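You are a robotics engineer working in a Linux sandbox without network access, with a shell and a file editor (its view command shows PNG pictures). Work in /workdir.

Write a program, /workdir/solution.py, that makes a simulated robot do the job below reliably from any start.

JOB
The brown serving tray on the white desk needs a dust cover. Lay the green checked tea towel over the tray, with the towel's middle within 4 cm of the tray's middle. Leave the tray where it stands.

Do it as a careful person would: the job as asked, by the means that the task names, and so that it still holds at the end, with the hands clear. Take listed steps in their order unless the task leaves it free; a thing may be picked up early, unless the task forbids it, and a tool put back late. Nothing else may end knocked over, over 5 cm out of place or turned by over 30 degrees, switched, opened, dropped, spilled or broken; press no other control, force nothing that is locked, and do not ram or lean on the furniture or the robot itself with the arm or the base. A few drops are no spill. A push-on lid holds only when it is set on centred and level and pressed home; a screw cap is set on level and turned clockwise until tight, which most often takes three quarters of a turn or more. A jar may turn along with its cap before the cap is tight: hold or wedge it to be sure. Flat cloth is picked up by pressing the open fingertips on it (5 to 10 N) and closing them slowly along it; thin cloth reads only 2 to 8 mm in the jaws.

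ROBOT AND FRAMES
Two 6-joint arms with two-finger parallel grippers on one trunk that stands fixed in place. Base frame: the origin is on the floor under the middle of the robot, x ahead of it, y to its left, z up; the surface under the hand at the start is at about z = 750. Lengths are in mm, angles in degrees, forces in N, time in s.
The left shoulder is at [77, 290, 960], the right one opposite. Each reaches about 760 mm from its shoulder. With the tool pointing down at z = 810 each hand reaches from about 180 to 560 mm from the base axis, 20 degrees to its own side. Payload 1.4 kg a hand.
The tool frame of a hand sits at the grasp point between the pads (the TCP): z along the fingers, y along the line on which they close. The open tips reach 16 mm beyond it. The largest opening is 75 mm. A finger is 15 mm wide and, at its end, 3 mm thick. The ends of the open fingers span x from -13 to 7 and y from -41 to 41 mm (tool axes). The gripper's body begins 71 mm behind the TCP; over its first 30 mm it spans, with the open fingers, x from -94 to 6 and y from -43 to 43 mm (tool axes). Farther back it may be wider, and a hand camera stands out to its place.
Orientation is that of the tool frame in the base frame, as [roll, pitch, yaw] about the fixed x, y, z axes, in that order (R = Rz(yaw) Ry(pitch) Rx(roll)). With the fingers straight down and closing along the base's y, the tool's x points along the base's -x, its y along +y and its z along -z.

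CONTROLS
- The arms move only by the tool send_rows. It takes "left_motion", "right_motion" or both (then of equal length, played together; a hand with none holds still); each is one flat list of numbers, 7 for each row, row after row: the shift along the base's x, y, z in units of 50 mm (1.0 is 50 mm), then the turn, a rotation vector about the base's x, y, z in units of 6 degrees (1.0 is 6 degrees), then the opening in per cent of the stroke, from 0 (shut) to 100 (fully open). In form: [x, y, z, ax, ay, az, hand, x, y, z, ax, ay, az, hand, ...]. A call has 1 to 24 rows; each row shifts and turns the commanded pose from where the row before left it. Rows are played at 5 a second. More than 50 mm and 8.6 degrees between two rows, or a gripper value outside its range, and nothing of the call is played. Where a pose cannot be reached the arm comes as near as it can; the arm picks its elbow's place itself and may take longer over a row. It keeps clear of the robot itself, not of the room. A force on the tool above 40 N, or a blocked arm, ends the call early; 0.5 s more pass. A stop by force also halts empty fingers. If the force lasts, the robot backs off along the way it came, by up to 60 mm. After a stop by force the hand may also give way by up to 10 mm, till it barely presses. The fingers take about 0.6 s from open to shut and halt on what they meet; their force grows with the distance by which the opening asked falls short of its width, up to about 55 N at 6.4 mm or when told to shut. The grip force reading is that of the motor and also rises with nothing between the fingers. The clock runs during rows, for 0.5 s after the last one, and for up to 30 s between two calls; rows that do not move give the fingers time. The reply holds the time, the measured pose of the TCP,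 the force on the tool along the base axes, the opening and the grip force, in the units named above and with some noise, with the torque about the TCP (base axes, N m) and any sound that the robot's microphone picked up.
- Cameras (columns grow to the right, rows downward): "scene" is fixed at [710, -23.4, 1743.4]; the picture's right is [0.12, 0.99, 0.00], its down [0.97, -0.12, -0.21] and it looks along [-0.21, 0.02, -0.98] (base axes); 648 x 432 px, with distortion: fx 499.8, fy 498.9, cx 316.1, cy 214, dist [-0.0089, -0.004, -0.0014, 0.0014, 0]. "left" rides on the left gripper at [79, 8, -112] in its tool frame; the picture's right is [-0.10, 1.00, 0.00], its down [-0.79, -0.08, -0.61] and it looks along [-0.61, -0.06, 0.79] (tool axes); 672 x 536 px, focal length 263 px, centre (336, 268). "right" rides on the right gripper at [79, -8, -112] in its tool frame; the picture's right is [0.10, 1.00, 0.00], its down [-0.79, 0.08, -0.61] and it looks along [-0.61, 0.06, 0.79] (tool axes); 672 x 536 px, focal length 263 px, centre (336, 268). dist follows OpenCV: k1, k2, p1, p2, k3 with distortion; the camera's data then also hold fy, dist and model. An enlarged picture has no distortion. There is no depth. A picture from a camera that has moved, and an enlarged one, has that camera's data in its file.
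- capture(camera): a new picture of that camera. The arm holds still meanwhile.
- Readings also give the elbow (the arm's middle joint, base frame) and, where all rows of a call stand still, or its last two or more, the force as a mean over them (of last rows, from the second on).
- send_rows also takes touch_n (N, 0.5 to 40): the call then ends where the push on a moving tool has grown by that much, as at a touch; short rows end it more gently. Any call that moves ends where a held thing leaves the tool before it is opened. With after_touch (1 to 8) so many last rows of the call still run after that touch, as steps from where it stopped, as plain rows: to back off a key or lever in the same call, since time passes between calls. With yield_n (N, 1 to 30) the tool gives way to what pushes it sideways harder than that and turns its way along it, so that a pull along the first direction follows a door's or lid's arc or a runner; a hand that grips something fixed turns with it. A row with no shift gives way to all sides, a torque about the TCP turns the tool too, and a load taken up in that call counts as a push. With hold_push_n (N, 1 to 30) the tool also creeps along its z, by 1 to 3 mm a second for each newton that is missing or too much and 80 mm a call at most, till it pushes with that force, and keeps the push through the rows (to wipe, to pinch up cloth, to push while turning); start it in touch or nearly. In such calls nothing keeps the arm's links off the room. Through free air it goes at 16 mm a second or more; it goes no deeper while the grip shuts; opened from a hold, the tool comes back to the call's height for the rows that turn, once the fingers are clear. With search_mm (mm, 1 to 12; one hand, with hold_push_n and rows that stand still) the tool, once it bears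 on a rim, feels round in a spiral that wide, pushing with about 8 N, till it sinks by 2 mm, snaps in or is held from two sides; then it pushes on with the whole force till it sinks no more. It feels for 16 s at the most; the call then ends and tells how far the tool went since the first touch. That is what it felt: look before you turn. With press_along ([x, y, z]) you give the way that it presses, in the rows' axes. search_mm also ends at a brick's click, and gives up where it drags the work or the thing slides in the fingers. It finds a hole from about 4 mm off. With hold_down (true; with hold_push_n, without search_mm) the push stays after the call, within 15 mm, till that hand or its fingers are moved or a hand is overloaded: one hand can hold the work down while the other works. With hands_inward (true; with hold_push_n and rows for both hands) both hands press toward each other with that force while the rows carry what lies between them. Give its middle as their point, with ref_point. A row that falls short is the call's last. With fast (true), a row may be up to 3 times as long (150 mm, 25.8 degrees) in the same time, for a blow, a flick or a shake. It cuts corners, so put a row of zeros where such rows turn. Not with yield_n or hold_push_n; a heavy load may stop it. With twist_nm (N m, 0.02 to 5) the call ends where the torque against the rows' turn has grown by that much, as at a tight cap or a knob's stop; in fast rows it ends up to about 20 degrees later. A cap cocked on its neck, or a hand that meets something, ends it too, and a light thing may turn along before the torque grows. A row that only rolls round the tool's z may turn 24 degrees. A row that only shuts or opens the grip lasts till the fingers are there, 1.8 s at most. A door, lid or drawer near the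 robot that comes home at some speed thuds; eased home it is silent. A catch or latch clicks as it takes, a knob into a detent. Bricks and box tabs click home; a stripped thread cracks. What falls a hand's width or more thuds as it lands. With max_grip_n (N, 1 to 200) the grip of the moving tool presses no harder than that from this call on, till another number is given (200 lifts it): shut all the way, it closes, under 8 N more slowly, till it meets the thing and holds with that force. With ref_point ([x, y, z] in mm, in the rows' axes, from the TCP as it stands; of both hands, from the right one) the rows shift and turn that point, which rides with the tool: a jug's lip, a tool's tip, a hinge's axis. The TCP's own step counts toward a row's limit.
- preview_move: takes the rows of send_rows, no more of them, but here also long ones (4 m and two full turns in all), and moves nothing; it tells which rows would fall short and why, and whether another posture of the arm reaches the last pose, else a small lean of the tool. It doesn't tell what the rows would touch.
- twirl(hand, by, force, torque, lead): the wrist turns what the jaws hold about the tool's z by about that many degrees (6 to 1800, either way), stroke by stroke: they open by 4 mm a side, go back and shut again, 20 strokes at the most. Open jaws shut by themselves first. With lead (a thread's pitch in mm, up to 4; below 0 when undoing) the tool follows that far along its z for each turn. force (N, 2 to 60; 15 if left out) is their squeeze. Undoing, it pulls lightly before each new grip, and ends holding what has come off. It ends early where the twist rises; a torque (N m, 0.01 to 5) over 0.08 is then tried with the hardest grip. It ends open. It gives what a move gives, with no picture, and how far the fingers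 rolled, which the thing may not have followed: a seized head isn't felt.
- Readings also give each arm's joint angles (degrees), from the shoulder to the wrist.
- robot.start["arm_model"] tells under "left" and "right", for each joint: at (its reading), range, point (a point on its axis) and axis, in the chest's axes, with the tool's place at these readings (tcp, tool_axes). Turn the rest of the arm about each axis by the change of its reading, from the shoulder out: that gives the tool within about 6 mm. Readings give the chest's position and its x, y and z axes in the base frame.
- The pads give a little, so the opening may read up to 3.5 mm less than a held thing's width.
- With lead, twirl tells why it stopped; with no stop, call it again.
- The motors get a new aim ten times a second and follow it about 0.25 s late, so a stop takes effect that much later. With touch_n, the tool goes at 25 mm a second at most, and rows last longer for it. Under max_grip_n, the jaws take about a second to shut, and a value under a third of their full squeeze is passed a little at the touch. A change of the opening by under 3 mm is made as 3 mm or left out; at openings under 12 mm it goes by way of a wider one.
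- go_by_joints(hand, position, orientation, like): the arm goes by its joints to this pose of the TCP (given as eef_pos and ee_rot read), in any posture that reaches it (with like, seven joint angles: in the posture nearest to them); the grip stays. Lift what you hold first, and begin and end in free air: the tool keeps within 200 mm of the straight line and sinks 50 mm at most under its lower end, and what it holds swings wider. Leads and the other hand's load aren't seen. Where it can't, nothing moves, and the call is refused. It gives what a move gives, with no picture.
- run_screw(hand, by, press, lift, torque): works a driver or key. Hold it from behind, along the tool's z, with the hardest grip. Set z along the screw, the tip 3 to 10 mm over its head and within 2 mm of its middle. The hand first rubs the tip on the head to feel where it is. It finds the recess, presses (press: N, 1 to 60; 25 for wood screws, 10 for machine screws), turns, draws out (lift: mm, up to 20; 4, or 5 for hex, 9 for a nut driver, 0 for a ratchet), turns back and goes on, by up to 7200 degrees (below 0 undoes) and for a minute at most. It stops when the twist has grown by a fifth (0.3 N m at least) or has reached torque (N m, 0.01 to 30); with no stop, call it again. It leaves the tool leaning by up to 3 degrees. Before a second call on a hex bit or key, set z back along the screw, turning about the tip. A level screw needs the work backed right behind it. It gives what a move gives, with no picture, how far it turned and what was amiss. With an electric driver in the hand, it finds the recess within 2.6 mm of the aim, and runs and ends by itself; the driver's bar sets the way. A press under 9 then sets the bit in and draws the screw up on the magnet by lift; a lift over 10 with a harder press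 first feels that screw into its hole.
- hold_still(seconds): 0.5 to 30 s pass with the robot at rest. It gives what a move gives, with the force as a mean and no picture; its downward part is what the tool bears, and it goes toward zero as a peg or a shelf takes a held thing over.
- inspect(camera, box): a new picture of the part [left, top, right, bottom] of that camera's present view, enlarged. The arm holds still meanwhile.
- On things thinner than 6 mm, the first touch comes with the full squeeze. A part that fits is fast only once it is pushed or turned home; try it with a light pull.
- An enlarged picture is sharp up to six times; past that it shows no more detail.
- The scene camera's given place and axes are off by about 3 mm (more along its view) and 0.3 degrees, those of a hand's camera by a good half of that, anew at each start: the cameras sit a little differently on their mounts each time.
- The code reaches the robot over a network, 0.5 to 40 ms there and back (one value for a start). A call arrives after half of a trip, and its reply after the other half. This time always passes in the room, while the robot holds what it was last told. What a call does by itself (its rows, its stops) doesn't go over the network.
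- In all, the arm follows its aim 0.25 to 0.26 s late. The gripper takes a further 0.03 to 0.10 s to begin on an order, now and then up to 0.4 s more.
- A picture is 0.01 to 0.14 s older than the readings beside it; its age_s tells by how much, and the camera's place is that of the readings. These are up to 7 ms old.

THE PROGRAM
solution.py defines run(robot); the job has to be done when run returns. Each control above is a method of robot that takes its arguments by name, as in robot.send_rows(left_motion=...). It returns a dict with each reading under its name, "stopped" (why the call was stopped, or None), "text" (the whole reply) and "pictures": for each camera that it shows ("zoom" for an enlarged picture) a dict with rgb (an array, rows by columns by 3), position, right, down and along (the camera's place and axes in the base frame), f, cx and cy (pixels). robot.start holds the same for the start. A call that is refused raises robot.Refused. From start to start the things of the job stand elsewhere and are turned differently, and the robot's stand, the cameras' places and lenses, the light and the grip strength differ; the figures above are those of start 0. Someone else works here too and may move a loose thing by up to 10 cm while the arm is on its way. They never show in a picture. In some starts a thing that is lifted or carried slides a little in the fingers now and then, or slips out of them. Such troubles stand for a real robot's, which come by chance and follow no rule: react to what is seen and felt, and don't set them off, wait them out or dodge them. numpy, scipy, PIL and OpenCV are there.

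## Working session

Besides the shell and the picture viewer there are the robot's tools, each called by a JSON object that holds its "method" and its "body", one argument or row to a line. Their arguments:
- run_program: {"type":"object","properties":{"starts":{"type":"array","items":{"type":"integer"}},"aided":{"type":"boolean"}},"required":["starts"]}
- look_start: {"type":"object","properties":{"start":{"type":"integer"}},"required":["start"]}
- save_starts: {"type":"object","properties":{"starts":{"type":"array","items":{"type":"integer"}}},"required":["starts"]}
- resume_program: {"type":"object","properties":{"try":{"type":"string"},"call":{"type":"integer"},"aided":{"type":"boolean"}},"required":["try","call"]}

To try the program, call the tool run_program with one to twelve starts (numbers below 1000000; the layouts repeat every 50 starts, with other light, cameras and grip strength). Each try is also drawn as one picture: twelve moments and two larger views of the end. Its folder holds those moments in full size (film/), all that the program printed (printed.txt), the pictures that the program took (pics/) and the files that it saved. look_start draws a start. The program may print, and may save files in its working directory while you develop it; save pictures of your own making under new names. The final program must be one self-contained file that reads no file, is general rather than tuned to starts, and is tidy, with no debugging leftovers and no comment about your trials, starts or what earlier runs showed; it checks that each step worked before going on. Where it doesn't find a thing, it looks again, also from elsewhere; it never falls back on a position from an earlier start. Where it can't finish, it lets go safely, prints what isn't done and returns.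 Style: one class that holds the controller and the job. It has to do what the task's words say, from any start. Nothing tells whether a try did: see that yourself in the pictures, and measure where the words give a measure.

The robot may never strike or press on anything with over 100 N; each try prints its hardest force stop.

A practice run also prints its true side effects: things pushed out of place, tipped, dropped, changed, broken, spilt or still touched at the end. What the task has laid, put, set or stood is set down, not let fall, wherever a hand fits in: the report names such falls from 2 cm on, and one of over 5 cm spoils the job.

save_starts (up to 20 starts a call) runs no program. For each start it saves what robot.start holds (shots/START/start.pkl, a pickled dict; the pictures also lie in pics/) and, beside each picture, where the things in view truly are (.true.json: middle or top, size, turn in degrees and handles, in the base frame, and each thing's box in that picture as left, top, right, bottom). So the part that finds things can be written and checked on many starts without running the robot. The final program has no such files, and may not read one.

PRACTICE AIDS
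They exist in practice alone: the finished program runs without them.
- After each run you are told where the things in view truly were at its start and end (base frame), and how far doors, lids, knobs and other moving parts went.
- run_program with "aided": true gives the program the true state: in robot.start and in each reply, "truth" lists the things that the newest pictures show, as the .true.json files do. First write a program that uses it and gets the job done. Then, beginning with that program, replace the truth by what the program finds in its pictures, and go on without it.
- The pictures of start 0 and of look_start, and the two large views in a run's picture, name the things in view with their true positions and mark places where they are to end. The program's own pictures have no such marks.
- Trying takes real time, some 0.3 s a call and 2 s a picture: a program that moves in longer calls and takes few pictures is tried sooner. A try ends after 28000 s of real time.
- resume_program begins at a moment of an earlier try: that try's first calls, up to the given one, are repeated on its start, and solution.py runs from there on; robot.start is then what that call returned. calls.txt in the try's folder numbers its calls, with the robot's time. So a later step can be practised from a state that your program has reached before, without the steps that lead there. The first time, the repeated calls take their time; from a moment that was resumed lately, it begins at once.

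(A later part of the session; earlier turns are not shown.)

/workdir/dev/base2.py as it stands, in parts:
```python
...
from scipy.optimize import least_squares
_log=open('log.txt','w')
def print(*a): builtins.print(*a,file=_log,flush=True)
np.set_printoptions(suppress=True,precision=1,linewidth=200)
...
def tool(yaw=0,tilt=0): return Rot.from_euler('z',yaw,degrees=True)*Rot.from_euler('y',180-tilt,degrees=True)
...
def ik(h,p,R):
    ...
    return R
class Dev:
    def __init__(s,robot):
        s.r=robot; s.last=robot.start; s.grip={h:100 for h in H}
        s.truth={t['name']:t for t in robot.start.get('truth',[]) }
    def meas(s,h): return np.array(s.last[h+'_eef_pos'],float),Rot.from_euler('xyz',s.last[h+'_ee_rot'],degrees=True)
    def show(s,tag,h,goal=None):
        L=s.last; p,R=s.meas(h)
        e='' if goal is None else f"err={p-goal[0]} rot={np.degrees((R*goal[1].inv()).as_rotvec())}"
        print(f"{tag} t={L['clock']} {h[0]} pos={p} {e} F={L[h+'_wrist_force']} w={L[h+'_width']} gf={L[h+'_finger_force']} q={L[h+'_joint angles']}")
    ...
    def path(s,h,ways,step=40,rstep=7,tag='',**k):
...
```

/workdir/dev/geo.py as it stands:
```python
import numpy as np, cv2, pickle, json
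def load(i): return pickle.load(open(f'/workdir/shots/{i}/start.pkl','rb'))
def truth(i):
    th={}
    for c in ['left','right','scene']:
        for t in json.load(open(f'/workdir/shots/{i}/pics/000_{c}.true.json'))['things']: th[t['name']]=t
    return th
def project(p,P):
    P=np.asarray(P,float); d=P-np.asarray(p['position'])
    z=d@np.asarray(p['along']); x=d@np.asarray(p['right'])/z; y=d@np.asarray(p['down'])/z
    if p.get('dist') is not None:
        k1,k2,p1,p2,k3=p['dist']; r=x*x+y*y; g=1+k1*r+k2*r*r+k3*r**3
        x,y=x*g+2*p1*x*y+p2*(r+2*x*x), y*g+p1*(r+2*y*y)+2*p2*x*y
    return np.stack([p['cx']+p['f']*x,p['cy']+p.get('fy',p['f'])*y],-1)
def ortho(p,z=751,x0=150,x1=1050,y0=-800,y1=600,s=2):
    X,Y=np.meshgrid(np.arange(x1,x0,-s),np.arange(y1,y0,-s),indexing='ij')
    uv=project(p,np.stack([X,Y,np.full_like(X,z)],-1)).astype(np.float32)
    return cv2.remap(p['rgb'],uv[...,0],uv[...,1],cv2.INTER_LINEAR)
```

```bash
cd /workdir; for s in 12 14 23; do echo == $s; grep -E "^(pinch|near|above|lift)|NOTE" runs/012_start$s/log.txt | head -8 | cut -c1-220; done; ls runs/012_start7 runs/012_start7/film; grep -E "^(pinch|near)" runs/009_start32/log.txt | cut -c1-200
```

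```text
== 12
pinch tilt 0.0 393.1441287189848 [-17.3  44.3  94.5  41.2   0.  -72.3]
above t=4.2 l pos=[424.1 141.  818.6] err=[-2.6 -0.5  2.6] rot=[ 0.1  0.3 -0.5] F=[-8.2, 2.9, 0.6] w=38.0 gf=0.0 q=[17.6, 38.0, 0.0, 91.3, 51.0, 90.0, 72.1]
near t=5.6 l pos=[430.5 139.6 774.7] err=[ 3.8 -1.9  3.7] rot=[-0.1 -0.8  0.2] F=[0.3, 0.2, 2.1] w=38.0 gf=0.0 q=[17.5, 43.0, 0.0, 93.9, 42.3, 90.2, 72.7]
near t=6.3 l pos=[427.2 141.5 766.9] err=[ 0.5 -0.  -1.1] rot=[-0.1 -0.1  0.2] F=[-4.6, 1.5, 3.3] w=38.0 gf=0.0 q=[17.3, 43.8, 0.0, 94.5, 41.5, 89.9, 72.5]
pinch t=11.2 l pos=[424.6 141.6 764.7] err=[-2.1  0.1 -1.3] rot=[-1.7 -0.5  0.4] F=[1.4, 0.2, 10.4] w=0.0 gf=41.6 q=[16.8, 43.1, 0.0, 96.9, 39.1, 88.5, 72.3]
lift t=12.4 l pos=[431.2 141.  784. ] err=[ -8.7   6.  -22.5] rot=[ 1.5  1.3 -0.1] F=[-3.6, 1.9, 0.1] w=0.0 gf=41.0 q=[17.0, 43.2, 0.0, 91.3, 46.2, 89.5, 72.3]
  NOTE right hand out of reach, approached as far as the arm can: row 17 (row 17: the arm is stretched; short by 40.0 mm and 5.0 degrees)
pinch tilt 37.0 739.7702817140391 [ 30.6  88.1  13.8  43.7  14.4 -19.9]
== 14
pinch tilt 0.0 410.61311958429206 [-23.7  47.5  88.3  44.1   0.  -78.7]
above t=3.9 l pos=[426.1  90.2 819.4] err=[-0.6 -1.3  3.4] rot=[-0.  -0.6 -0.5] F=[1.8, -1.7, -0.2] w=38.0 gf=0.1 q=[24.0, 41.2, 0.0, 85.5, 52.7, 90.2, 78.6]
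near t=5.3 l pos=[429.8  90.4 773. ] err=[ 3.1 -1.1  2. ] rot=[-0.1 -0.3 -0. ] F=[0.8, 0.2, 1.2] w=38.0 gf=0.1 q=[23.7, 46.8, 0.0, 87.4, 45.5, 90.0, 78.8]
near t=6.6 l pos=[427.1  91.6 767.4] err=[ 0.4  0.1 -0.6] rot=[0.1 0.3 0.1] F=[-0.1, -0.6, 2.1] w=37.0 gf=0.0 q=[23.7, 47.3, 0.0, 87.8, 45.2, 90.0, 78.8]
pinch t=11.7 l pos=[423.8  91.5 765.8] err=[-2.9 -0.  -0.2] rot=[-1.6  0.1  0.5] F=[-1.3, 0.4, 10.9] w=0.0 gf=44.4 q=[23.3, 46.4, 0.0, 90.3, 42.8, 88.5, 78.8]
lift t=12.9 l pos=[430.5  90.1 785.1] err=[ -7.8   6.9 -22.5] rot=[ 1.4  0.8 -0.1] F=[-6.4, 3.8, -0.1] w=0.0 gf=44.5 q=[23.5, 46.5, 0.0, 84.9, 49.4, 89.4, 78.9]
  NOTE right hand out of reach, approached as far as the arm can: row 17 (row 17: the arm is stretched; short by 32.0 mm and 4.0 degrees)
pinch tilt 37.0 712.983552675695 [ 27.4  88.   13.8  44.5  16.2 -22.6]
== 23
pinch tilt 0.0 346.0677602930361 [-19.7  36.2 109.5  34.2   0.  -74.7]
above t=4.5 l pos=[378.6 143.9 819.7] err=[1.9 2.4 3.7] rot=[ 0.  -0.5 -0.2] F=[4.4, -0.1, 0.4] w=38.2 gf=0.0 q=[19.3, 28.8, 0.0, 106.4, 44.3, 90.1, 74.1]
near t=5.9 l pos=[377.7 139.6 771.4] err=[ 1.  -1.9  0.4] rot=[-0.  -0.2  0.2] F=[2.8, -0.7, -0.7] w=38.2 gf=0.0 q=[20.0, 35.2, 0.0, 109.1, 35.5, 90.1, 75.1]
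near t=6.6 l pos=[376.5 140.6 768.2] err=[-0.2 -0.9  0.2] rot=[ 0.1 -0.1  0.2] F=[0.0, -0.6, 2.2] w=38.2 gf=0.0 q=[19.9, 35.5, 0.0, 109.5, 34.9, 90.1, 75.1]
pinch t=11.7 l pos=[374.4 140.1 766.3] err=[-2.3 -1.4  0.3] rot=[-1.  -0.  -0.1] F=[0.1, 0.1, 10.5] w=0.0 gf=41.0 q=[19.6, 35.4, 0.0, 110.6, 33.6, 89.1, 74.6]
lift t=12.9 l pos=[378.5 138.4 784. ] err=[-10.8   5.8 -24.1] rot=[ 1.2  1.9 -0. ] F=[0.3, 0.3, -2.2] w=0.0 gf=40.9 q=[19.9, 35.2, 0.0, 105.7, 40.9, 89.5, 74.7]
  NOTE right hand out of reach, approached as far as the arm can: row 17 (row 17: the arm is stretched; short by 11.0 mm and 1.0 degrees)
pinch tilt 37.0 697.3984025475613 [ 32.5  88.   13.8  43.4  13.3 -18.3]
runs/012_start7:
calls.txt
film
film.png
log.txt
pics
printed.txt
solution.py

runs/012_start7/film:
00_0s.png
01_2s.png
02_15s.png
03_19s.png
04_24s.png
05_29s.png
06_37s.png
07_39s.png
08_41s.png
09_45s.png
10_53s.png
11_53s.png
pinch tilt 7.0 497.4554737217285 [42.4 69.4 44.6 59.2 -1.5 12.3]
near t=6.4 r pos=[424.4  40.2 772.5] err=[-0.6 -0.3  1.6] rot=[0.  0.4 0.1] F=[0.7, -0.3, 1.5] w=33.8 gf=0.0 q=[42.4, 68.0, 0.0, 45.5, 59.9, 91.3, 12.2]
near t=7.2 r pos=[425.   40.6 770.6] err=[-0.   0.1  2.7] rot=[0.1 0.2 0.1] F=[-6.0, -5.1, 1.6] w=33.8 gf=0.1 q=[42.4, 68.2, 0.0, 45.4, 59.6, 91.3, 12.2]
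pinch t=20.3 r pos=[422.3  44.3 769.1] err=[-2.7  3.8  3.2] rot=[ 2.5 -0.8  0.3] F=[0.2, 0.8, 10.2] w=3.0 gf=5.8 q=[42.5, 64.7, 0.0, 52.8, 53.3, 90.2, 12.3]
pinch tilt 0.0 372.68999109519916 [ -6.3  40.7 101.3  38.   -0.    8.7]
near t=26.3 l pos=[409.8 267.9 773.9] err=[ 4.6 -0.7  2.9] rot=[-0.5 -0.3 -0.4] F=[0.1, -0.4, 1.9] w=33.5 gf=0.1 q=[6.2, 39.9, 0.0, 99.9, 40.0, 89.5, -9.2]
near t=27.1 l pos=[404.6 269.2 767. ] err=[-0.6  0.6 -1. ] rot=[-0.  -0.1 -0.3] F=[0.1, 0.9, 2.2] w=33.5 gf=0.0 q=[6.2, 40.0, 0.0, 101.6, 38.3, 90.0, -9.0]
pinch t=45.5 l pos=[405.3 272.9 764.9] err=[ 0.1  4.3 -1.1] rot=[ 1.1 -1.3 -0.2] F=[1.7, -0.2, 11.0] w=1.9 gf=52.4 q=[6.2, 39.5, 0.0, 103.0, 36.3, 91.2, -9.0]
```

```bash
cd /workdir; cat > dev/tab.py <<'E'
import sys; sys.path.insert(0,'dev')
from geo import *
import math
rows=[]
for i in range(50):
    t=truth(i); T=np.array(t['tray']['top'][:2]); y=(t['tray']['yaw']+90)%180-90
    c=t['tea towel']['centre']
    sp=[v for k,v in t.items() if 'sponge' in k]
    s=np.round(sp[0].get('centre',sp[0].get('top'))[:2]) if sp else None
    r=T-[60,-300]; l=T-[60,300]
    rows.append((np.hypot(*r),i,T.round(),round(y),round(np.hypot(*r)),round(math.degrees(math.atan2(r[1],r[0]))),round(np.hypot(*l)),round(math.degrees(math.atan2(l[1],l[0]))),np.round(c[:2]),s))
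for r in sorted(rows,key=lambda r:r[0]): print(*r[1:])
E
python3 dev/tab.py; python3 -c "
import json;print(json.dumps(json.load(open('/workdir/shots/7/pics/000_scene.true.json')))[:3000])"
```

```text
16 [ 375. -230.] -11 323 13 617 -59 [500. 171.] [ 400. -436.]
49 [ 374. -196.] 40 331 18 587 -58 [500. 221.] [ 298. -500.]
28 [ 404. -258.] -68 347 7 656 -58 [500. 271.] None
44 [ 395. -211.] -47 347 15 611 -57 [550. 271.] [ 450. -528.]
4 [ 404. -186.] 74 362 18 595 -55 [500. 221.] [ 400. -432.]
11 [ 415. -185.] -16 373 18 601 -54 [550. 221.] [ 383. -500.]
35 [ 435. -228.] 47 382 11 648 -55 [550. 171.] None
5 [ 407. -136.] 42 384 25 557 -51 [500. 221.] None
20 [ 445. -400.] -5 398 -15 799 -61 [500. 221.] None
1 [ 434. -147.] -41 404 22 583 -50 [550. 221.] [ 346. -500.]
15 [396. -68.] 88 408 35 498 -48 [550. 271.] None
26 [ 457. -195.] -64 411 15 635 -51 [550. 221.] None
13 [ 439. -135.] 21 413 24 577 -49 [550. 271.] None
38 [ 434. -116.] -82 417 26 559 -48 [600. 221.] None
42 [ 477. -237.] 20 422 9 680 -52 [550. 171.] None
34 [ 482. -251.] -20 425 7 694 -53 [600. 271.] None
30 [ 491. -260.] 88 433 5 707 -52 [550. 271.] None
17 [ 473. -154.] -26 438 19 614 -48 [600. 221.] [ 441. -500.]
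10 [ 497. -380.] 13 444 -10 808 -57 [500. 171.] [ 400. -587.]
33 [ 503. -244.] 85 447 7 702 -51 [550. 171.] None
39 [ 498. -202.] -3 449 13 666 -49 [500. 271.] None
47 [ 503. -224.] 75 449 10 686 -50 [550. 221.] [ 309. -500.]
22 [ 522. -255.] -78 464 6 722 -50 [550. 171.] [ 450. -595.]
25 [477. -95.] 16 465 26 574 -43 [550. 221.] [ 371. -500.]
9 [ 502. -156.] 56 465 18 635 -46 [600. 221.] [ 414. -500.]
18 [ 531. -376.] 39 477 -9 824 -55 [550. 221.] [ 450. -624.]
29 [ 536. -218.] -76 483 10 703 -47 [550. 171.] None
32 [ 527. -449.] 11 490 -18 883 -58 [600. 171.] None
8 [ 538. -172.] 67 495 15 672 -45 [550. 171.] [ 450. -518.]
27 [ 550. -217.] -34 497 10 712 -47 [600. 271.] None
31 [ 536. -150.] -40 499 17 655 -43 [550. 221.] None
21 [ 556. -239.] -58 500 7 732 -47 [500. 221.] None
36 [ 561. -315.] -5 501 -2 793 -51 [600. 271.] [ 500. -494.]
2 [ 542. -125.] -49 513 20 643 -41 [500. 221.] [ 400. -405.]
46 [ 570. -227.] -7 515 8 733 -46 [500. 271.] [ 400. -481.]
45 [ 591. -275.] -22 532 3 783 -47 [600. 221.] None
40 [ 596. -178.] -32 550 13 718 -42 [500. 271.] [ 400. -409.]
41 [ 608. -194.] 39 558 11 738 -42 [500. 221.] None
14 [ 630. -271.] -81 571 3 807 -45 [600. 221.] [ 500. -543.]
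24 [ 617. -470.] 88 582 -17 950 -54 [550. 221.] None
3 [ 653. -265.] 21 594 3 819 -44 [550. 171.] None
0 [ 655. -194.] 33 604 10 773 -40 [550. 221.] None
6 [ 663. -342.] -48 604 -4 881 -47 [550. 171.] None
43 [644. -94.] 66 619 19 704 -34 [550. 271.] None
12 [ 673. -188.] 45 623 10 784 -39 [600. 271.] None
19 [ 693. -185.] -17 643 10 797 -37 [550. 171.] None
48 [ 707. -243.] -72 650 5 845 -40 [600. 171.] None
37 [ 689. -138.] -71 650 14 766 -35 [550. 271.] None
23 [ 714. -136.] 61 674 14 786 -34 [550. 271.] None
7 [ 766. -185.] -81 715 9 857 -34 [600. 171.] None
{"time_s": 0.0, "things": [{"name": "tea towel", "centre": [600.0, 171.0, 751.0], "corners": [[816.0, 35.0, 754.0], [798.0, 331.0, 752.0], [387.0, 307.0, 752.0], [400.0, 12.0, 751.0]], "top_z": 762.0, "own_corners": [[387.0, 307.0, 752.0], [400.0, 12.0, 751.0], [816.0, 35.0, 754.0], [798.0, 331.0, 752.0]], "lies_open": 0.99, "box": [156, 16, 413, 278]}, {"name": "tray", "top": [766.0, -185.0, 754.0], "size": [240.0, 150.0], "yaw": -81.0}]}
```

```bash
cd /workdir; python3 - <<'E'
import sys; sys.path.insert(0,'dev')
from geo import *
s=load(0)
m=s['arm_model']['right']
print([ (j['range']) for j in m['joints']] if 'joints' in m else m)
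exec(open('dev/base2.py').read().split('class Dev')[0].replace("_log=open('log.txt','w')","").replace("def print(*a): builtins.print(*a,file=_log,flush=True)",""))
for z in (765,800,900,1000,1100,1180):
  out=[]
  for t in (-30,-15,0,20,35,50,60,75,90):
    rs=[r for r in range(80,800,5) if (lambda D,q:D<=512 and q[2]<=135 and abs(q[3])<=86 and q[1]>-60)(*ik('right',[60+r,-300,z],tool(0,t)))]
    out.append(f"{t}:{rs[0]}-{rs[-1]}" if rs else f"{t}:-")
  print(z,*out)
E
grep -h "NOTE" runs/0*/log.txt | sed 's/[0-9.]\+/N/g' | sort | uniq -c | sort -rn | head -12
```

```text
{'at': [25.7, 28.08, 0.0, 81.01, 70.69, 90.29, 25.56], 'range': [[-148.0, 173.0], [-88.0, 118.0], [0.0, 0.0], [2.0, 175.0], [-88.0, 88.0], [2.0, 178.0], [-118.0, 118.0]], 'point': [[60.0, -300.0, -40.9], [78.0, -291.3, 0.0], [78.0, -291.3, 0.0], [190.0, -237.4, 232.9], [416.3, -128.5, 209.5], [452.1, -111.2, 135.6], [416.8, -128.5, 100.2]], 'axis': [[0.0, 0.0, 1.0], [-0.4337, 0.901, 0.0], [0.0, 0.0, 0.0], [-0.4337, 0.901, 0.0], [-0.4337, 0.901, 0.0], [-0.901, -0.4337, -0.0038], [0.0056, -0.0029, -1.0]], 'slides': [False, False, False, False, False, False, False], 'tcp': [373.5, -129.0, -31.1], 'tool_axes': [[-1.0, -0.0025, -0.0056], [-0.0025, 1.0, -0.0029], [0.0056, -0.0029, -1.0]]}
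765 -30:115-350 -15:170-425 0:230-485 20:310-570 35:375-630 50:430-685 60:460-715 75:480-740 90:590-745
800 -30:115-335 -15:165-415 0:220-480 20:305-565 35:370-630 50:430-685 60:460-715 75:490-745 90:575-755
900 -30:85-250 -15:115-355 0:155-445 20:240-535 35:320-605 50:395-670 60:440-705 75:495-750 90:515-770
1000 -30:- -15:- 0:110-335 20:80-485 35:110-560 50:290-630 60:365-675 75:450-730 90:500-765
1100 -30:- -15:- 0:- 20:215-340 35:115-480 50:110-565 60:170-620 75:310-690 90:435-735
1180 -30:- -15:- 0:- 20:- 35:- 50:120-480 60:125-550 75:175-635 90:250-695
     19   NOTE right hand out of reach, approached as far as the arm can: row N (row N: the arm is stretched; short by N mm and N degrees)
     10   NOTE stops so far: N
      3   NOTE right hand out of reach, approached as far as the arm can: row N (row N: joint N at its end (N is at the shoulder); short by N mm and N degrees)
      2   NOTE stopped in row N (right hand): the arm was blocked; the commanded pose is now the measured one
      1   NOTE left hand out of reach, approached as far as the arm can: row N (row N: the arm is stretched; short by N mm and N degrees)
```

```bash
cd /workdir; cat > dev/plan0.py <<'E'
import sys; sys.path.insert(0,'dev')
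from geo import *
import math
SH={'left':np.array([60.,300.]),'right':np.array([60.,-300.])}
def V(a): a=np.radians(a); return np.stack([np.cos(a),np.sin(a)],-1)
def segd(p,a,b):
    t=np.clip((p-a)@(b-a)/((b-a)@(b-a)),0,1); return np.linalg.norm(a+t*(b-a)-p)
def traypts(T,yaw):
    u,v=np.meshgrid(np.arange(-145,146,10.),np.arange(-100,101,10.))
    k=np.hypot(np.maximum(abs(u)-105,0),np.maximum(abs(v)-60,0))<=45
    return T+u[k][:,None]*V(yaw)+v[k][:,None]*V(yaw+90)
def plan(T,yaw,wall,L,W,span,rtop):
    P=traypts(T,yaw); best=[]
    for n in range(-60,76,5):
        e,s=V(n),V(n+90)
        for du in range(-100,41,10):
          for dv in range(-40,121,10):
            C=T+du*e+dv*s
            E={h:C-(L/2-42)*e+sg*span/2*s for h,sg in (('left',1),('right',-1))}
            if any(not 190<np.linalg.norm(E[h]-SH[h])<705 or E[h][0]<200 for h in E): continue
            if min(segd(E['left'],SH['right'],E['right']),segd(E['right'],SH['left'],E['left']))<170: continue
            run=L-42-10-20
            r=run
            while r>0 and any(np.linalg.norm(E[h]+r*e-SH[h])>rtop or (E[h]+r*e)[0]>wall-45 for h in E): r-=5
            short=run-r
            a=(P-C)@e; b=(P-C)@s
            f=lambda x:1/(1+np.exp(-x/7))
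            cov=np.mean(f(a+L/2-10)*f(L/2-10-short-a)*f(W/2-10-abs(b)))
            err=np.linalg.norm(C-T-e*short**2/(2*L))
            best.append((cov-0.002*err-0.004*max(err-20,0)-0.0008*short,n,round(cov,3),round(err),short))
    return max(best) if best else (-1,)
for i in range(50):
    t=truth(i); T=np.array(t['tray']['top'][:2]); y=(t['tray']['yaw']+90)%180-90
    wall=t['tea towel']['centre'][0]+300
    a=plan(T,y,wall,417,295,215,735); b=plan(T,y,wall,295,417,335,762)
    print(i,T,y,'S',np.round(a,2).tolist(),'L',np.round(b,2).tolist(),'->','S' if a[0]>b[0]-0.03 else 'L')
E
python3 dev/plan0.py
```

```text
0 [ 655. -194.] 33.0 S [0.83, 25.0, 0.92, 12.0, 75.0] L [0.92, 10.0, 0.92, 0.0, 0.0] -> L
1 [ 434. -147.] -41.0 S [1.0, -30.0, 1.0, 0.0, 0.0] L [1.0, 50.0, 1.0, 0.0, 0.0] -> S
2 [ 542. -125.] -49.0 S [0.94, 0.0, 0.94, 0.0, 0.0] L [1.0, 40.0, 1.0, 0.0, 0.0] -> L
3 [ 653. -265.] 21.0 S [0.66, 25.0, 0.88, 41.0, 75.0] L [0.89, 15.0, 0.91, 10.0, 0.0] -> L
4 [ 404. -186.] 74.0 S [0.94, 25.0, 0.94, 0.0, 0.0] L [1.0, -15.0, 1.0, 0.0, 0.0] -> L
5 [ 407. -136.] 42.0 S [1.0, 30.0, 1.0, 0.0, 0.0] L [1.0, -50.0, 1.0, 0.0, 0.0] -> S
6 [ 663. -342.] -48.0 S [0.08, 20.0, 0.6, 81.0, 145.0] L [0.9, 25.0, 0.95, 15.0, 25.0] -> L
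7 [ 766. -185.] -81.0 S [0.14, 25.0, 0.47, 38.0, 230.0] L [0.6, 10.0, 0.73, 21.0, 100.0] -> L
8 [ 538. -172.] 67.0 S [0.96, 30.0, 0.96, 0.0, 0.0] L [1.0, -25.0, 1.0, 0.0, 0.0] -> L
9 [ 502. -156.] 56.0 S [0.98, 30.0, 0.98, 0.0, 0.0] L [1.0, -35.0, 1.0, 0.0, 0.0] -> S
10 [ 497. -380.] 13.0 S [0.63, 5.0, 0.78, 20.0, 135.0] L [0.92, 0.0, 0.92, 0.0, 0.0] -> L
11 [ 415. -185.] -16.0 S [0.99, 5.0, 0.99, 0.0, 0.0] L [0.97, 45.0, 0.98, 0.0, 0.0] -> S
12 [ 673. -188.] 45.0 S [0.75, 25.0, 0.86, 11.0, 105.0] L [0.92, 10.0, 0.92, 0.0, 5.0] -> L
13 [ 439. -135.] 21.0 S [1.0, 20.0, 1.0, 0.0, 0.0] L [1.0, -60.0, 1.0, 0.0, 0.0] -> S
14 [ 630. -271.] -81.0 S [0.72, 25.0, 0.88, 25.0, 110.0] L [1.0, 10.0, 1.0, 0.0, 0.0] -> L
15 [396. -68.] 88.0 S [0.97, -60.0, 0.97, 0.0, 0.0] L [1.0, 0.0, 1.0, 0.0, 0.0] -> L
16 [ 375. -230.] -11.0 S [0.97, 10.0, 0.99, 10.0, 0.0] L [0.93, 25.0, 0.93, 0.0, 0.0] -> S
17 [ 473. -154.] -26.0 S [1.0, -15.0, 1.0, 0.0, 0.0] L [1.0, 55.0, 1.0, 0.0, 0.0] -> S
18 [ 531. -376.] 39.0 S [0.55, 10.0, 0.76, 30.0, 135.0] L [0.93, 5.0, 0.93, 0.0, 0.0] -> L
19 [ 693. -185.] -17.0 S [0.67, 25.0, 0.79, 13.0, 125.0] L [0.81, 10.0, 0.86, 11.0, 25.0] -> L
20 [ 445. -400.] -5.0 S [0.66, 0.0, 0.81, 22.0, 135.0] L [0.92, 15.0, 0.92, 0.0, 0.0] -> L
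21 [ 556. -239.] -58.0 S [0.91, 20.0, 0.92, 0.0, 10.0] L [1.0, 30.0, 1.0, 0.0, 0.0] -> L
22 [ 522. -255.] -78.0 S [0.92, 15.0, 0.92, 0.0, 0.0] L [1.0, 10.0, 1.0, 0.0, 0.0] -> L
23 [ 714. -136.] 61.0 S [0.57, 15.0, 0.72, 13.0, 155.0] L [0.85, 5.0, 0.9, 15.0, 30.0] -> L
24 [ 617. -470.] 88.0 S [-0.66, 10.0, 0.22, 127.0, 245.0] L [0.58, 25.0, 0.92, 70.0, 0.0] -> L
25 [477. -95.] 16.0 S [1.0, 15.0, 1.0, 0.0, 0.0] L [1.0, -60.0, 1.0, 0.0, 0.0] -> S
26 [ 457. -195.] -64.0 S [0.93, -10.0, 0.93, 0.0, 0.0] L [1.0, 25.0, 1.0, 0.0, 0.0] -> L
27 [ 550. -217.] -34.0 S [0.94, 15.0, 0.94, 0.0, 0.0] L [1.0, 45.0, 1.0, 0.0, 0.0] -> L
28 [ 404. -258.] -68.0 S [0.92, 5.0, 0.92, 0.0, 0.0] L [1.0, 20.0, 1.0, 0.0, 0.0] -> L
29 [ 536. -218.] -76.0 S [0.92, 20.0, 0.92, 0.0, 0.0] L [1.0, 15.0, 1.0, 0.0, 0.0] -> L
30 [ 491. -260.] 88.0 S [0.92, 15.0, 0.92, 0.0, 0.0] L [1.0, 0.0, 1.0, 0.0, 0.0] -> L
31 [ 536. -150.] -40.0 S [0.95, 0.0, 0.95, 0.0, 5.0] L [1.0, 50.0, 1.0, 0.0, 0.0] -> L
32 [ 527. -449.] 11.0 S [-0.02, 5.0, 0.46, 65.0, 215.0] L [0.92, 20.0, 0.92, 0.0, 0.0] -> L
33 [ 503. -244.] 85.0 S [0.93, 20.0, 0.93, 0.0, 0.0] L [1.0, -5.0, 1.0, 0.0, 0.0] -> L
34 [ 482. -251.] -20.0 S [0.98, 5.0, 0.98, 0.0, 0.0] L [0.97, 40.0, 0.97, 0.0, 0.0] -> S
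35 [ 435. -228.] 47.0 S [0.97, 15.0, 0.97, 0.0, 0.0] L [1.0, -35.0, 1.0, 0.0, 0.0] -> S
36 [ 561. -315.] -5.0 S [0.8, 15.0, 0.9, 21.0, 75.0] L [0.94, 35.0, 0.94, 0.0, 0.0] -> L
37 [ 689. -138.] -71.0 S [0.74, 20.0, 0.85, 0.0, 130.0] L [0.96, 5.0, 0.98, 1.0, 20.0] -> L
38 [ 434. -116.] -82.0 S [0.96, -55.0, 0.98, 0.0, 20.0] L [1.0, 10.0, 1.0, 0.0, 0.0] -> L
39 [ 498. -202.] -3.0 S [1.0, 0.0, 1.0, 0.0, 0.0] L [0.95, 45.0, 0.95, 0.0, 0.0] -> S
40 [ 596. -178.] -32.0 S [0.89, 15.0, 0.93, 2.0, 45.0] L [0.95, 15.0, 0.95, 0.0, 0.0] -> L
41 [ 608. -194.] 39.0 S [0.89, 15.0, 0.95, 4.0, 60.0] L [0.94, -5.0, 0.94, 0.0, 0.0] -> L
42 [ 477. -237.] 20.0 S [1.0, 20.0, 1.0, 0.0, 0.0] L [0.95, -30.0, 0.95, 0.0, 0.0] -> S
43 [644. -94.] 66.0 S [0.86, 10.0, 0.92, 4.0, 60.0] L [0.99, -5.0, 0.99, 0.0, 0.0] -> L
44 [ 395. -211.] -47.0 S [0.95, -45.0, 0.99, 2.0, 45.0] L [1.0, 40.0, 1.0, 0.0, 0.0] -> L
45 [ 591. -275.] -22.0 S [0.84, 20.0, 0.92, 20.0, 50.0] L [0.98, 40.0, 0.98, 0.0, 0.0] -> L
46 [ 570. -227.] -7.0 S [0.96, 15.0, 0.98, 1.0, 30.0] L [0.93, 25.0, 0.93, 0.0, 0.0] -> S
47 [ 503. -224.] 75.0 S [0.93, 20.0, 0.93, 0.0, 0.0] L [1.0, -15.0, 1.0, 0.0, 0.0] -> L
48 [ 707. -243.] -72.0 S [0.45, 30.0, 0.72, 40.0, 140.0] L [0.88, 15.0, 0.94, 11.0, 45.0] -> L
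49 [ 374. -196.] 40.0 S [0.94, 15.0, 0.98, 20.0, 0.0] L [0.95, -5.0, 0.94, 0.0, 0.0] -> S
```

```bash
cd /workdir; cat > dev/core.py <<'E'
import math
import cv2
import numpy as np
from scipy.spatial.transform import Rotation

np.set_printoptions(suppress=True, precision=1, linewidth=200)
_log = open('log.txt', 'w')
def log(*a): print(*a, file=_log, flush=True)

HANDS = ("left", "right")
SIDE = {"left": 1, "right": -1}
BASE = {"left": np.array([60.0, 300.0]), "right": np.array([60.0, -300.0])}
DESK = 750.0
norm = np.linalg.norm

def V(a):
    a = np.radians(a)
    return np.stack([np.cos(a), np.sin(a)], -1)
def heading(v): return math.degrees(math.atan2(v[1], v[0]))
def unit(v): return np.asarray(v, float) / norm(v)
def wrap(a, p=360): return (a + p / 2) % p - p / 2
def segd(p, a, b):
    t = np.clip((p - a) @ (b - a) / ((b - a) @ (b - a)), 0, 1)
    return norm(a + t * (b - a) - p)
def bearing(h, p): return heading(np.asarray(p[:2]) - BASE[h])
def radius(h, p): return norm(np.asarray(p[:2]) - BASE[h])
def attitude(h, p, tilt, roll=0.0):
    return Rotation.from_euler("ZYZ", [bearing(h, p), 180 - tilt, -roll], degrees=True)
def strain(h, p, R):
    X, _, Z = R.as_matrix().T
    W = np.asarray(p, float) - 44 * X - 166.3 * Z
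    er = unit(W[:2] - BASE[h])
    pit = math.atan2(Z[:2] @ er, Z[2]) % (2 * math.pi)
    r = radius(h, W) - 20 - 74 * math.sin(pit); z = W[2] - 960 - 74 * math.cos(pit); D = math.hypot(r, z)
    e = math.acos(np.clip((D * D - 264 ** 2 - 252 ** 2) / (2 * 264 * 252), -1, 1))
    q2 = math.atan2(r, z) - math.atan2(252 * math.sin(e), 264 + 252 * math.cos(e))
    q5 = math.degrees(pit - q2 - e) - 13.75
    return max(D - 510, 215 - D, abs(q5) - 83)
def pose(h, p, tilt=0, roll=0.0, most=95):
    p = np.asarray(p, float); best = None
    for t in sorted(range(-30, int(most) + 1, 2), key=lambda t: abs(t - tilt)):
        R = attitude(h, p, t, roll); s = strain(h, p, R)
        if s <= 0: return p, R
        if best is None or s < best[0]: best = (s, R)
    return p, best[1]

class Core:
    def __init__(s, robot):
        s.robot = robot; s.state = dict(robot.start); s.grip = {h: 100 for h in HANDS}
        s.truth = {t['name']: t for t in robot.start.get('truth', [])}
    def where(s, h):
        return np.array(s.state[h + '_eef_pos'], float), Rotation.from_euler('xyz', s.state[h + '_ee_rot'], degrees=True)
    def show(s, tag, h, goal=None):
        L = s.state; p, R = s.where(h)
        e = '' if goal is None else f"err={(p-goal[0]).round()} rot={np.degrees((R*goal[1].inv()).as_rotvec())}"
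        log(f"{tag} t={L['clock']} {h[0]} {p.round()} {e} F={np.round(L[h+'_wrist_force'])} w={L[h+'_width']} gf={L[h+'_finger_force']} tilt={math.degrees(math.acos(-R.as_matrix()[2,2])):.0f}")
    def send(s, rows, **k):
        r = s.robot.send_rows(**{h + '_motion': [float(x) for x in np.ravel(v)] for h, v in rows.items()}, **k)
        s.state.update(r)
        for l in r['text'].split('\n'):
            if not l.startswith(('left_', 'right_', 'chest', 'clock', 'left joints', 'right joints')) and l.strip(): log('  NOTE', l)
        return r
    def move(s, ways, step=40, tag='', **k):
        if isinstance(ways, dict): ways = [ways]
        cur = {h: s.where(h) for h in ways[0]}; rows = {h: [] for h in cur}
        for w in ways:
            dl = {h: (w[h][0] - cur[h][0], np.degrees((w[h][1] * cur[h][1].inv()).as_rotvec())) for h in cur}
            n = max(1, *[math.ceil(max(norm(a) / step, norm(b) / 7)) for a, b in dl.values()])
            for h in cur:
                rows[h] += [[*(dl[h][0] / n / 50), *(dl[h][1] / n / 6), s.grip[h]]] * n
            cur = w
        for i in range(0, len(rows[h]), 24):
            r = s.send({h: rows[h][i:i + 24] for h in cur}, **k)
            if r['stopped']: break
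        for h in cur: s.show(tag, h, cur[h])
    def snap(s, cam='scene'):
        r = s.robot.capture(camera=cam)
        for t in r.get('truth', []) or []:
            s.truth[t['name']] = t
            if t['name'] == 'tea towel': log('   towel', np.array(t['centre'], int).tolist(), np.array(t['own_corners'], int).tolist(), 'open', t['lies_open'], 'top', t['top_z'])
        return r['pictures'][cam]
    def corners(s):
        s.snap(); return np.array(s.truth['tea towel']['own_corners'])[:, :2]
    def park(s, hands=HANDS):
        s.move({h: pose(h, [230, SIDE[h] * 430, 1000], 10) for h in hands}, tag='park')
    def touch(s, h, xy, opening, tilt=0, level=0):
        p, R = pose(h, [*xy, DESK + 14], tilt, most=38)
        R = R * Rotation.from_euler('x', level, degrees=True)
        P = np.array([*xy, DESK]) - 16 * R.as_matrix()[:, 2]
        s.grip[h] = opening
        t = math.degrees(math.acos(-R.as_matrix()[2, 2]))
        s.move({h: pose(h, P + [0, 0, 50], t)}, tag='above')
        s.move({h: (P + [0, 0, 6], R)}, step=15, tag='near'); s.move({h: (P + [0, 0, 2], R)}, tag='near')
        return P, R, t, unit([*(-0.4 * V(bearing(h, P))), -1])
    def lift(s, h, way, t):
        P, R = s.where(h)
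        s.move({h: (P - 40 * way * [0.3, 0.3, 1], R)}, step=15, tag='lift'); s.move({h: pose(h, P + [0, 0, 35], t)}, tag='sync')
    def pinch(s, h, xy, tilt=0, op=50, level=0):
        P, R, t, way = s.touch(h, xy, op, tilt, level)
        s.send({h: [[0] * 6 + [op]] * 3 + [[0] * 6 + [w] for w in np.linspace(op - 5, 18, 8)] + [[0] * 7] * 2}, hold_push_n=7, press_along=way.tolist())
        s.show('pinch', h, (P, R)); s.grip[h] = 0
        s.lift(h, way, t)
        return s.state[h + '_width'] > 0.6
    def wipe(s, h, xy, shift, op=30):
        P, R, t, way = s.touch(h, xy, op)
        n = math.ceil(norm(shift) / 10)
        s.send({h: [[0] * 6 + [op]] * 4 + [[*(np.array(shift) / n / 50), 0, 0, 0, 0, op]] * n}, hold_push_n=6, press_along=way.tolist())
        s.show('wipe', h, (P + [*shift, 0], R)); s.lift(h, way, t)

def traypts(T, yaw):
    u, v = np.meshgrid(np.arange(-145, 146, 10.), np.arange(-100, 101, 10.))
    k = np.hypot(np.maximum(abs(u) - 105, 0), np.maximum(abs(v) - 60, 0)) <= 45
    return T + u[k][:, None] * V(yaw) + v[k][:, None] * V(yaw + 90)
def plan(T, yaw, wall, L, W, span, rtop):
    P = traypts(T, yaw); best = []
    for n in range(-45, 61, 5):
        e, s = V(n), V(n + 90)
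        for du in range(-100, 41, 10):
            for dv in range(-40, 121, 10):
                C = T + du * e + dv * s
                E = {h: C - (L / 2 - 42) * e + SIDE[h] * span / 2 * s for h in HANDS}
                if any(not 190 < radius(h, E[h]) < 705 or E[h][0] < 200 for h in E): continue
                if min(segd(E['left'], BASE['right'], E['right']), segd(E['right'], BASE['left'], E['left'])) < 170: continue
                run = r = L - 72
                while r > 0 and any(radius(h, E[h] + r * e) > rtop or (E[h] + r * e)[0] > wall - 45 for h in E): r -= 5
                short = run - r
                a = (P - C) @ e; b = (P - C) @ s
                f = lambda x: 1 / (1 + np.exp(-x / 7))
                cov = np.mean(f(a + L / 2 - 10) * f(L / 2 - 10 - short - a) * f(W / 2 - 10 - abs(b)))
                err = norm(C - T - e * short ** 2 / (2 * L))
                best.append((cov - 0.002 * err - 0.004 * max(err - 20, 0) - 0.0008 * short - 0.0002 * abs(n - 10), n, tuple(C), round(cov, 3), round(err), short))
    return max(best)
E
cat > dev/e8.py <<'E'
def inset(c, k, h, m=20):
    e1, e2 = unit(c[(k + 1) % 4] - c[k]), unit(c[k - 1] - c[k]); y = V(bearing(h, c[k]) + 90)
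    return c[k] + sum(e * (m + 7 + 12 * abs(e @ y)) for e in (e1, e2))
def pair(M, z, n, w, roll, tilt=None, most=95):
    t = np.interp(z, [790, 1050], [20, 60]) if tilt is None else tilt
    return {h: pose(h, [*(np.array(M) + SIDE[h] * w / 2 * V(n + 90)), z], t, roll, most) for h in HANDS}
def run(robot):
    d = Core(robot); d.park(); c = d.corners(); wall = c.mean(0)[0] + 300; c0 = c.copy()
    T = np.array(d.truth['tray']['top'][:2]); yaw = d.truth['tray']['yaw']
    sc, n, C, cov, err, short = plan(T, yaw, wall, 295, 417, 335, 762); C = np.array(C); log('plan', T, yaw, n, C, cov, err, short)
    g = inset(c, 2, 'left')
    if radius('left', g) > 625:
        q = g.copy()
        while radius('left', q) > 625: q += unit(c[1] - c[2])
        need = radius('left', g) - 605
        d.wipe('left', q, -need * V(bearing('left', q) - 10))
        d.move({'left': pose('left', [400, 300, 900], 10)}, tag='aside'); c = d.corners(); d.snap('left')
        g = inset(c, 2, 'left'); log('after wipe', radius('left', g))
    ok = d.pinch('left', g); c = d.corners(); d.snap('left')
    if not ok: return
    ok = d.pinch('right', inset(c, 1, 'right'), tilt=30); d.corners(); d.snap('right')
    if not ok: return
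    a, b = d.where('left')[0][:2], d.where('right')[0][:2]; M = (a + b) / 2; n0 = heading(a - b) - 90; w0 = norm(a - b); w = 335
    log('span', w0, n0); roll = ROLL
    M2 = np.array([500, 0.])
    d.move([pair(M + (M2 - M) * s, 800 + 270 * min(1, 1.5 * s), n0 * (1 - s) , w0 + (w - w0) * s, roll * s) for s in np.linspace(0, 1, 7)[1:]], step=25, tag='lift'); d.snap()
    e = V(n); end = C - (295 / 2 - 42) * e; r = 295 - 72 + 30
    while any(radius(h, p) > 762 or p[0] > wall - 45 for h, (p, _) in pair(end + r * e, 1000, n, w, 0).items()): r -= 2
    top = end + r * e
    d.move([pair(M2 + (top - M2) * s, 1070, n * min(1, 1.5 * s), w, roll) for s in np.linspace(0, 1, 6)[1:]], step=25, tag='out')
    robot.hold_still(seconds=1.5); d.snap(); d.snap('left'); d.snap('right')
    z1 = min(795 + r, 1000)
    d.move([pair(top, z, n, w, roll) for z in np.linspace(1070, z1, 4)[1:]], step=15, tag='touch'); d.snap()
    d.move([pair(top + (end - top) * s, z1 + (795 - z1) * s, n, w, roll, most=95 - 35 * s) for s in np.linspace(0, 1, 9)[1:]], step=15, tag='lay'); d.snap()
    d.send({h: [[0] * 6 + [x] for x in (20, 35, 50, 60)] for h in HANDS}); d.grip = {h: 60 for h in HANDS}; d.snap()
    d.move(pair(end - 40 * e, 880, n, w, roll), step=25, tag='up')
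    d.park(); d.snap(); t = d.truth['tea towel']
    log('RESULT err', (np.array(t['centre'][:2]) - T).round(), 'vs plan', ((np.array(t['centre'][:2]) - C) @ np.array([e, V(n + 90)]).T).round(), 'open', t['lies_open'])
ROLL = 60
E
cat dev/core.py dev/e8.py > solution.py
python3 - <<'E'
exec(open('/workdir/dev/core.py').read().replace("open('log.txt', 'w')","None"))
R=attitude('left',[500,300,800],0,30); print(R.as_matrix().round(2))
R=attitude('left',[500,300,800],30,0); print(R.as_matrix().round(2))
E
```

```text
[[-0.9 -0.5  0. ]
 [-0.5  0.9  0. ]
 [-0.  -0.  -1. ]]
[[-0.9  0.   0.5]
 [ 0.   1.   0. ]
 [-0.5  0.  -0.9]]
```

{"method": "run_program", "body": {
  "starts": [14,12,23,22,30,21],
  "aided": true
}}

```text
start 14: the program ran to its end; ended at 40 s after 27 calls; force stops 0; side effects: towel is still touched; picture: runs/013_start14/film.png
truly, at the start (base frame, mm): tea towel middle [600.0, 221.0, 751.0], its own corners [[387.0, 357.0, 752.0], [400.0, 62.0, 751.0], [816.0, 85.0, 754.0], [798.0, 381.0, 752.0]], 99% lying open; tray top [630.0, -271.0, 754.0], turned 99.0 degrees; serving tray middle [630.0, -271.0, 761.0], turned 99.0 degrees; sponge middle [500.0, -543.0, 766.0]
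truly, at the end (base frame, mm): tea towel middle [552.0, 221.0, 756.0], its own corners [[373.0, 356.0, 752.0], [402.0, 60.0, 751.0], [653.0, 85.0, 773.0], [780.0, 306.0, 752.0]], 75% lying open; tray top [630.0, -271.0, 754.0], turned 99.0 degrees; serving tray middle [630.0, -271.0, 761.0], turned 99.0 degrees

start 12: the program ran to its end; ended at 71 s after 44 calls; force stops 0; side effects: none; picture: runs/013_start12/film.png
truly, at the start (base frame, mm): tea towel middle [600.0, 271.0, 751.0], its own corners [[387.0, 407.0, 752.0], [400.0, 112.0, 751.0], [816.0, 135.0, 754.0], [798.0, 431.0, 752.0]], 99% lying open; tray top [673.0, -188.0, 754.0], turned -135.0 degrees; serving tray middle [673.0, -188.0, 761.0], turned -135.0 degrees
truly, at the end (base frame, mm): tea towel middle [656.0, -197.0, 762.0], its own corners [[820.0, -330.0, 762.0], [610.0, -402.0, 763.0], [511.0, -27.0, 777.0], [777.0, -20.0, 751.0]], 66% lying open; tray top [673.0, -188.0, 754.0], turned -135.0 degrees; sponge middle [606.0, -450.0, 766.0]

start 23: the program ran to its end; ended at 76 s after 44 calls; force stops 0; side effects: none; picture: runs/013_start23/film.png
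truly, at the start (base frame, mm): tea towel middle [550.0, 271.0, 751.0], its own corners [[337.0, 407.0, 752.0], [350.0, 112.0, 751.0], [766.0, 135.0, 754.0], [748.0, 432.0, 752.0]], 99% lying open; tray top [714.0, -136.0, 754.0], turned 61.0 degrees; serving tray middle [714.0, -136.0, 761.0], turned 61.0 degrees
truly, at the end (base frame, mm): tea towel middle [691.0, -145.0, 762.0], its own corners [[817.0, -291.0, 772.0], [581.0, -322.0, 792.0], [566.0, 47.0, 770.0], [724.0, 43.0, 756.0]], 66% lying open; tray top [714.0, -136.0, 754.0], turned 61.0 degrees; sponge middle [518.0, -450.0, 766.0]

start 22: the program ran to its end; ended at 80 s after 44 calls; force stops 0; side effects: none; picture: runs/013_start22/film.png
truly, at the start (base frame, mm): tea towel middle [550.0, 171.0, 751.0], its own corners [[337.0, 307.0, 752.0], [350.0, 12.0, 751.0], [766.0, 35.0, 754.0], [748.0, 332.0, 752.0]], 99% lying open; tray top [522.0, -255.0, 754.0], turned -78.0 degrees; serving tray middle [522.0, -255.0, 761.0], turned -78.0 degrees; sponge middle [450.0, -595.0, 766.0]
truly, at the end (base frame, mm): tea towel middle [502.0, -286.0, 761.0], its own corners [[640.0, -490.0, 754.0], [455.0, -469.0, 764.0], [350.0, -95.0, 757.0], [591.0, -87.0, 751.0]], 80% lying open; tray top [522.0, -255.0, 754.0], turned -78.0 degrees; sponge middle [450.0, -595.0, 766.0]; serving tray middle [522.0, -255.0, 761.0], turned -78.0 degrees

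start 30: the program ran to its end; ended at 26 s after 19 calls; force stops 0; side effects: none; picture: runs/013_start30/film.png
truly, at the start (base frame, mm): tea towel middle [550.0, 271.0, 751.0], its own corners [[337.0, 407.0, 752.0], [350.0, 112.0, 751.0], [766.0, 135.0, 754.0], [748.0, 432.0, 752.0]], 99% lying open; tray top [491.0, -260.0, 754.0], turned -92.0 degrees; serving tray middle [491.0, -260.0, 761.0], turned -92.0 degrees
truly, at the end (base frame, mm): tea towel middle [547.0, 265.0, 753.0], its own corners [[341.0, 398.0, 752.0], [363.0, 101.0, 751.0], [700.0, 118.0, 754.0], [752.0, 412.0, 752.0]], 91% lying open; tray top [491.0, -260.0, 754.0], turned -92.0 degrees; sponge middle [450.0, -563.0, 766.0]; serving tray middle [491.0, -260.0, 761.0], turned -92.0 degrees

start 21: the program ran to its end; ended at 69 s after 44 calls; force stops 0; side effects: none; picture: runs/013_start21/film.png
truly, at the start (base frame, mm): tea towel middle [500.0, 221.0, 751.0], its own corners [[287.0, 357.0, 752.0], [300.0, 62.0, 751.0], [716.0, 85.0, 754.0], [698.0, 382.0, 752.0]], 99% lying open; tray top [556.0, -239.0, 754.0], turned -58.0 degrees; serving tray middle [556.0, -239.0, 761.0], turned -58.0 degrees
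truly, at the end (base frame, mm): tea towel middle [550.0, -269.0, 762.0], its own corners [[700.0, -400.0, 751.0], [580.0, -460.0, 766.0], [446.0, -132.0, 777.0], [582.0, -43.0, 758.0]], 76% lying open; tray top [556.0, -239.0, 754.0], turned -58.0 degrees; sponge middle [527.0, -544.0, 766.0]; serving tray middle [556.0, -239.0, 761.0], turned -58.0 degrees
```

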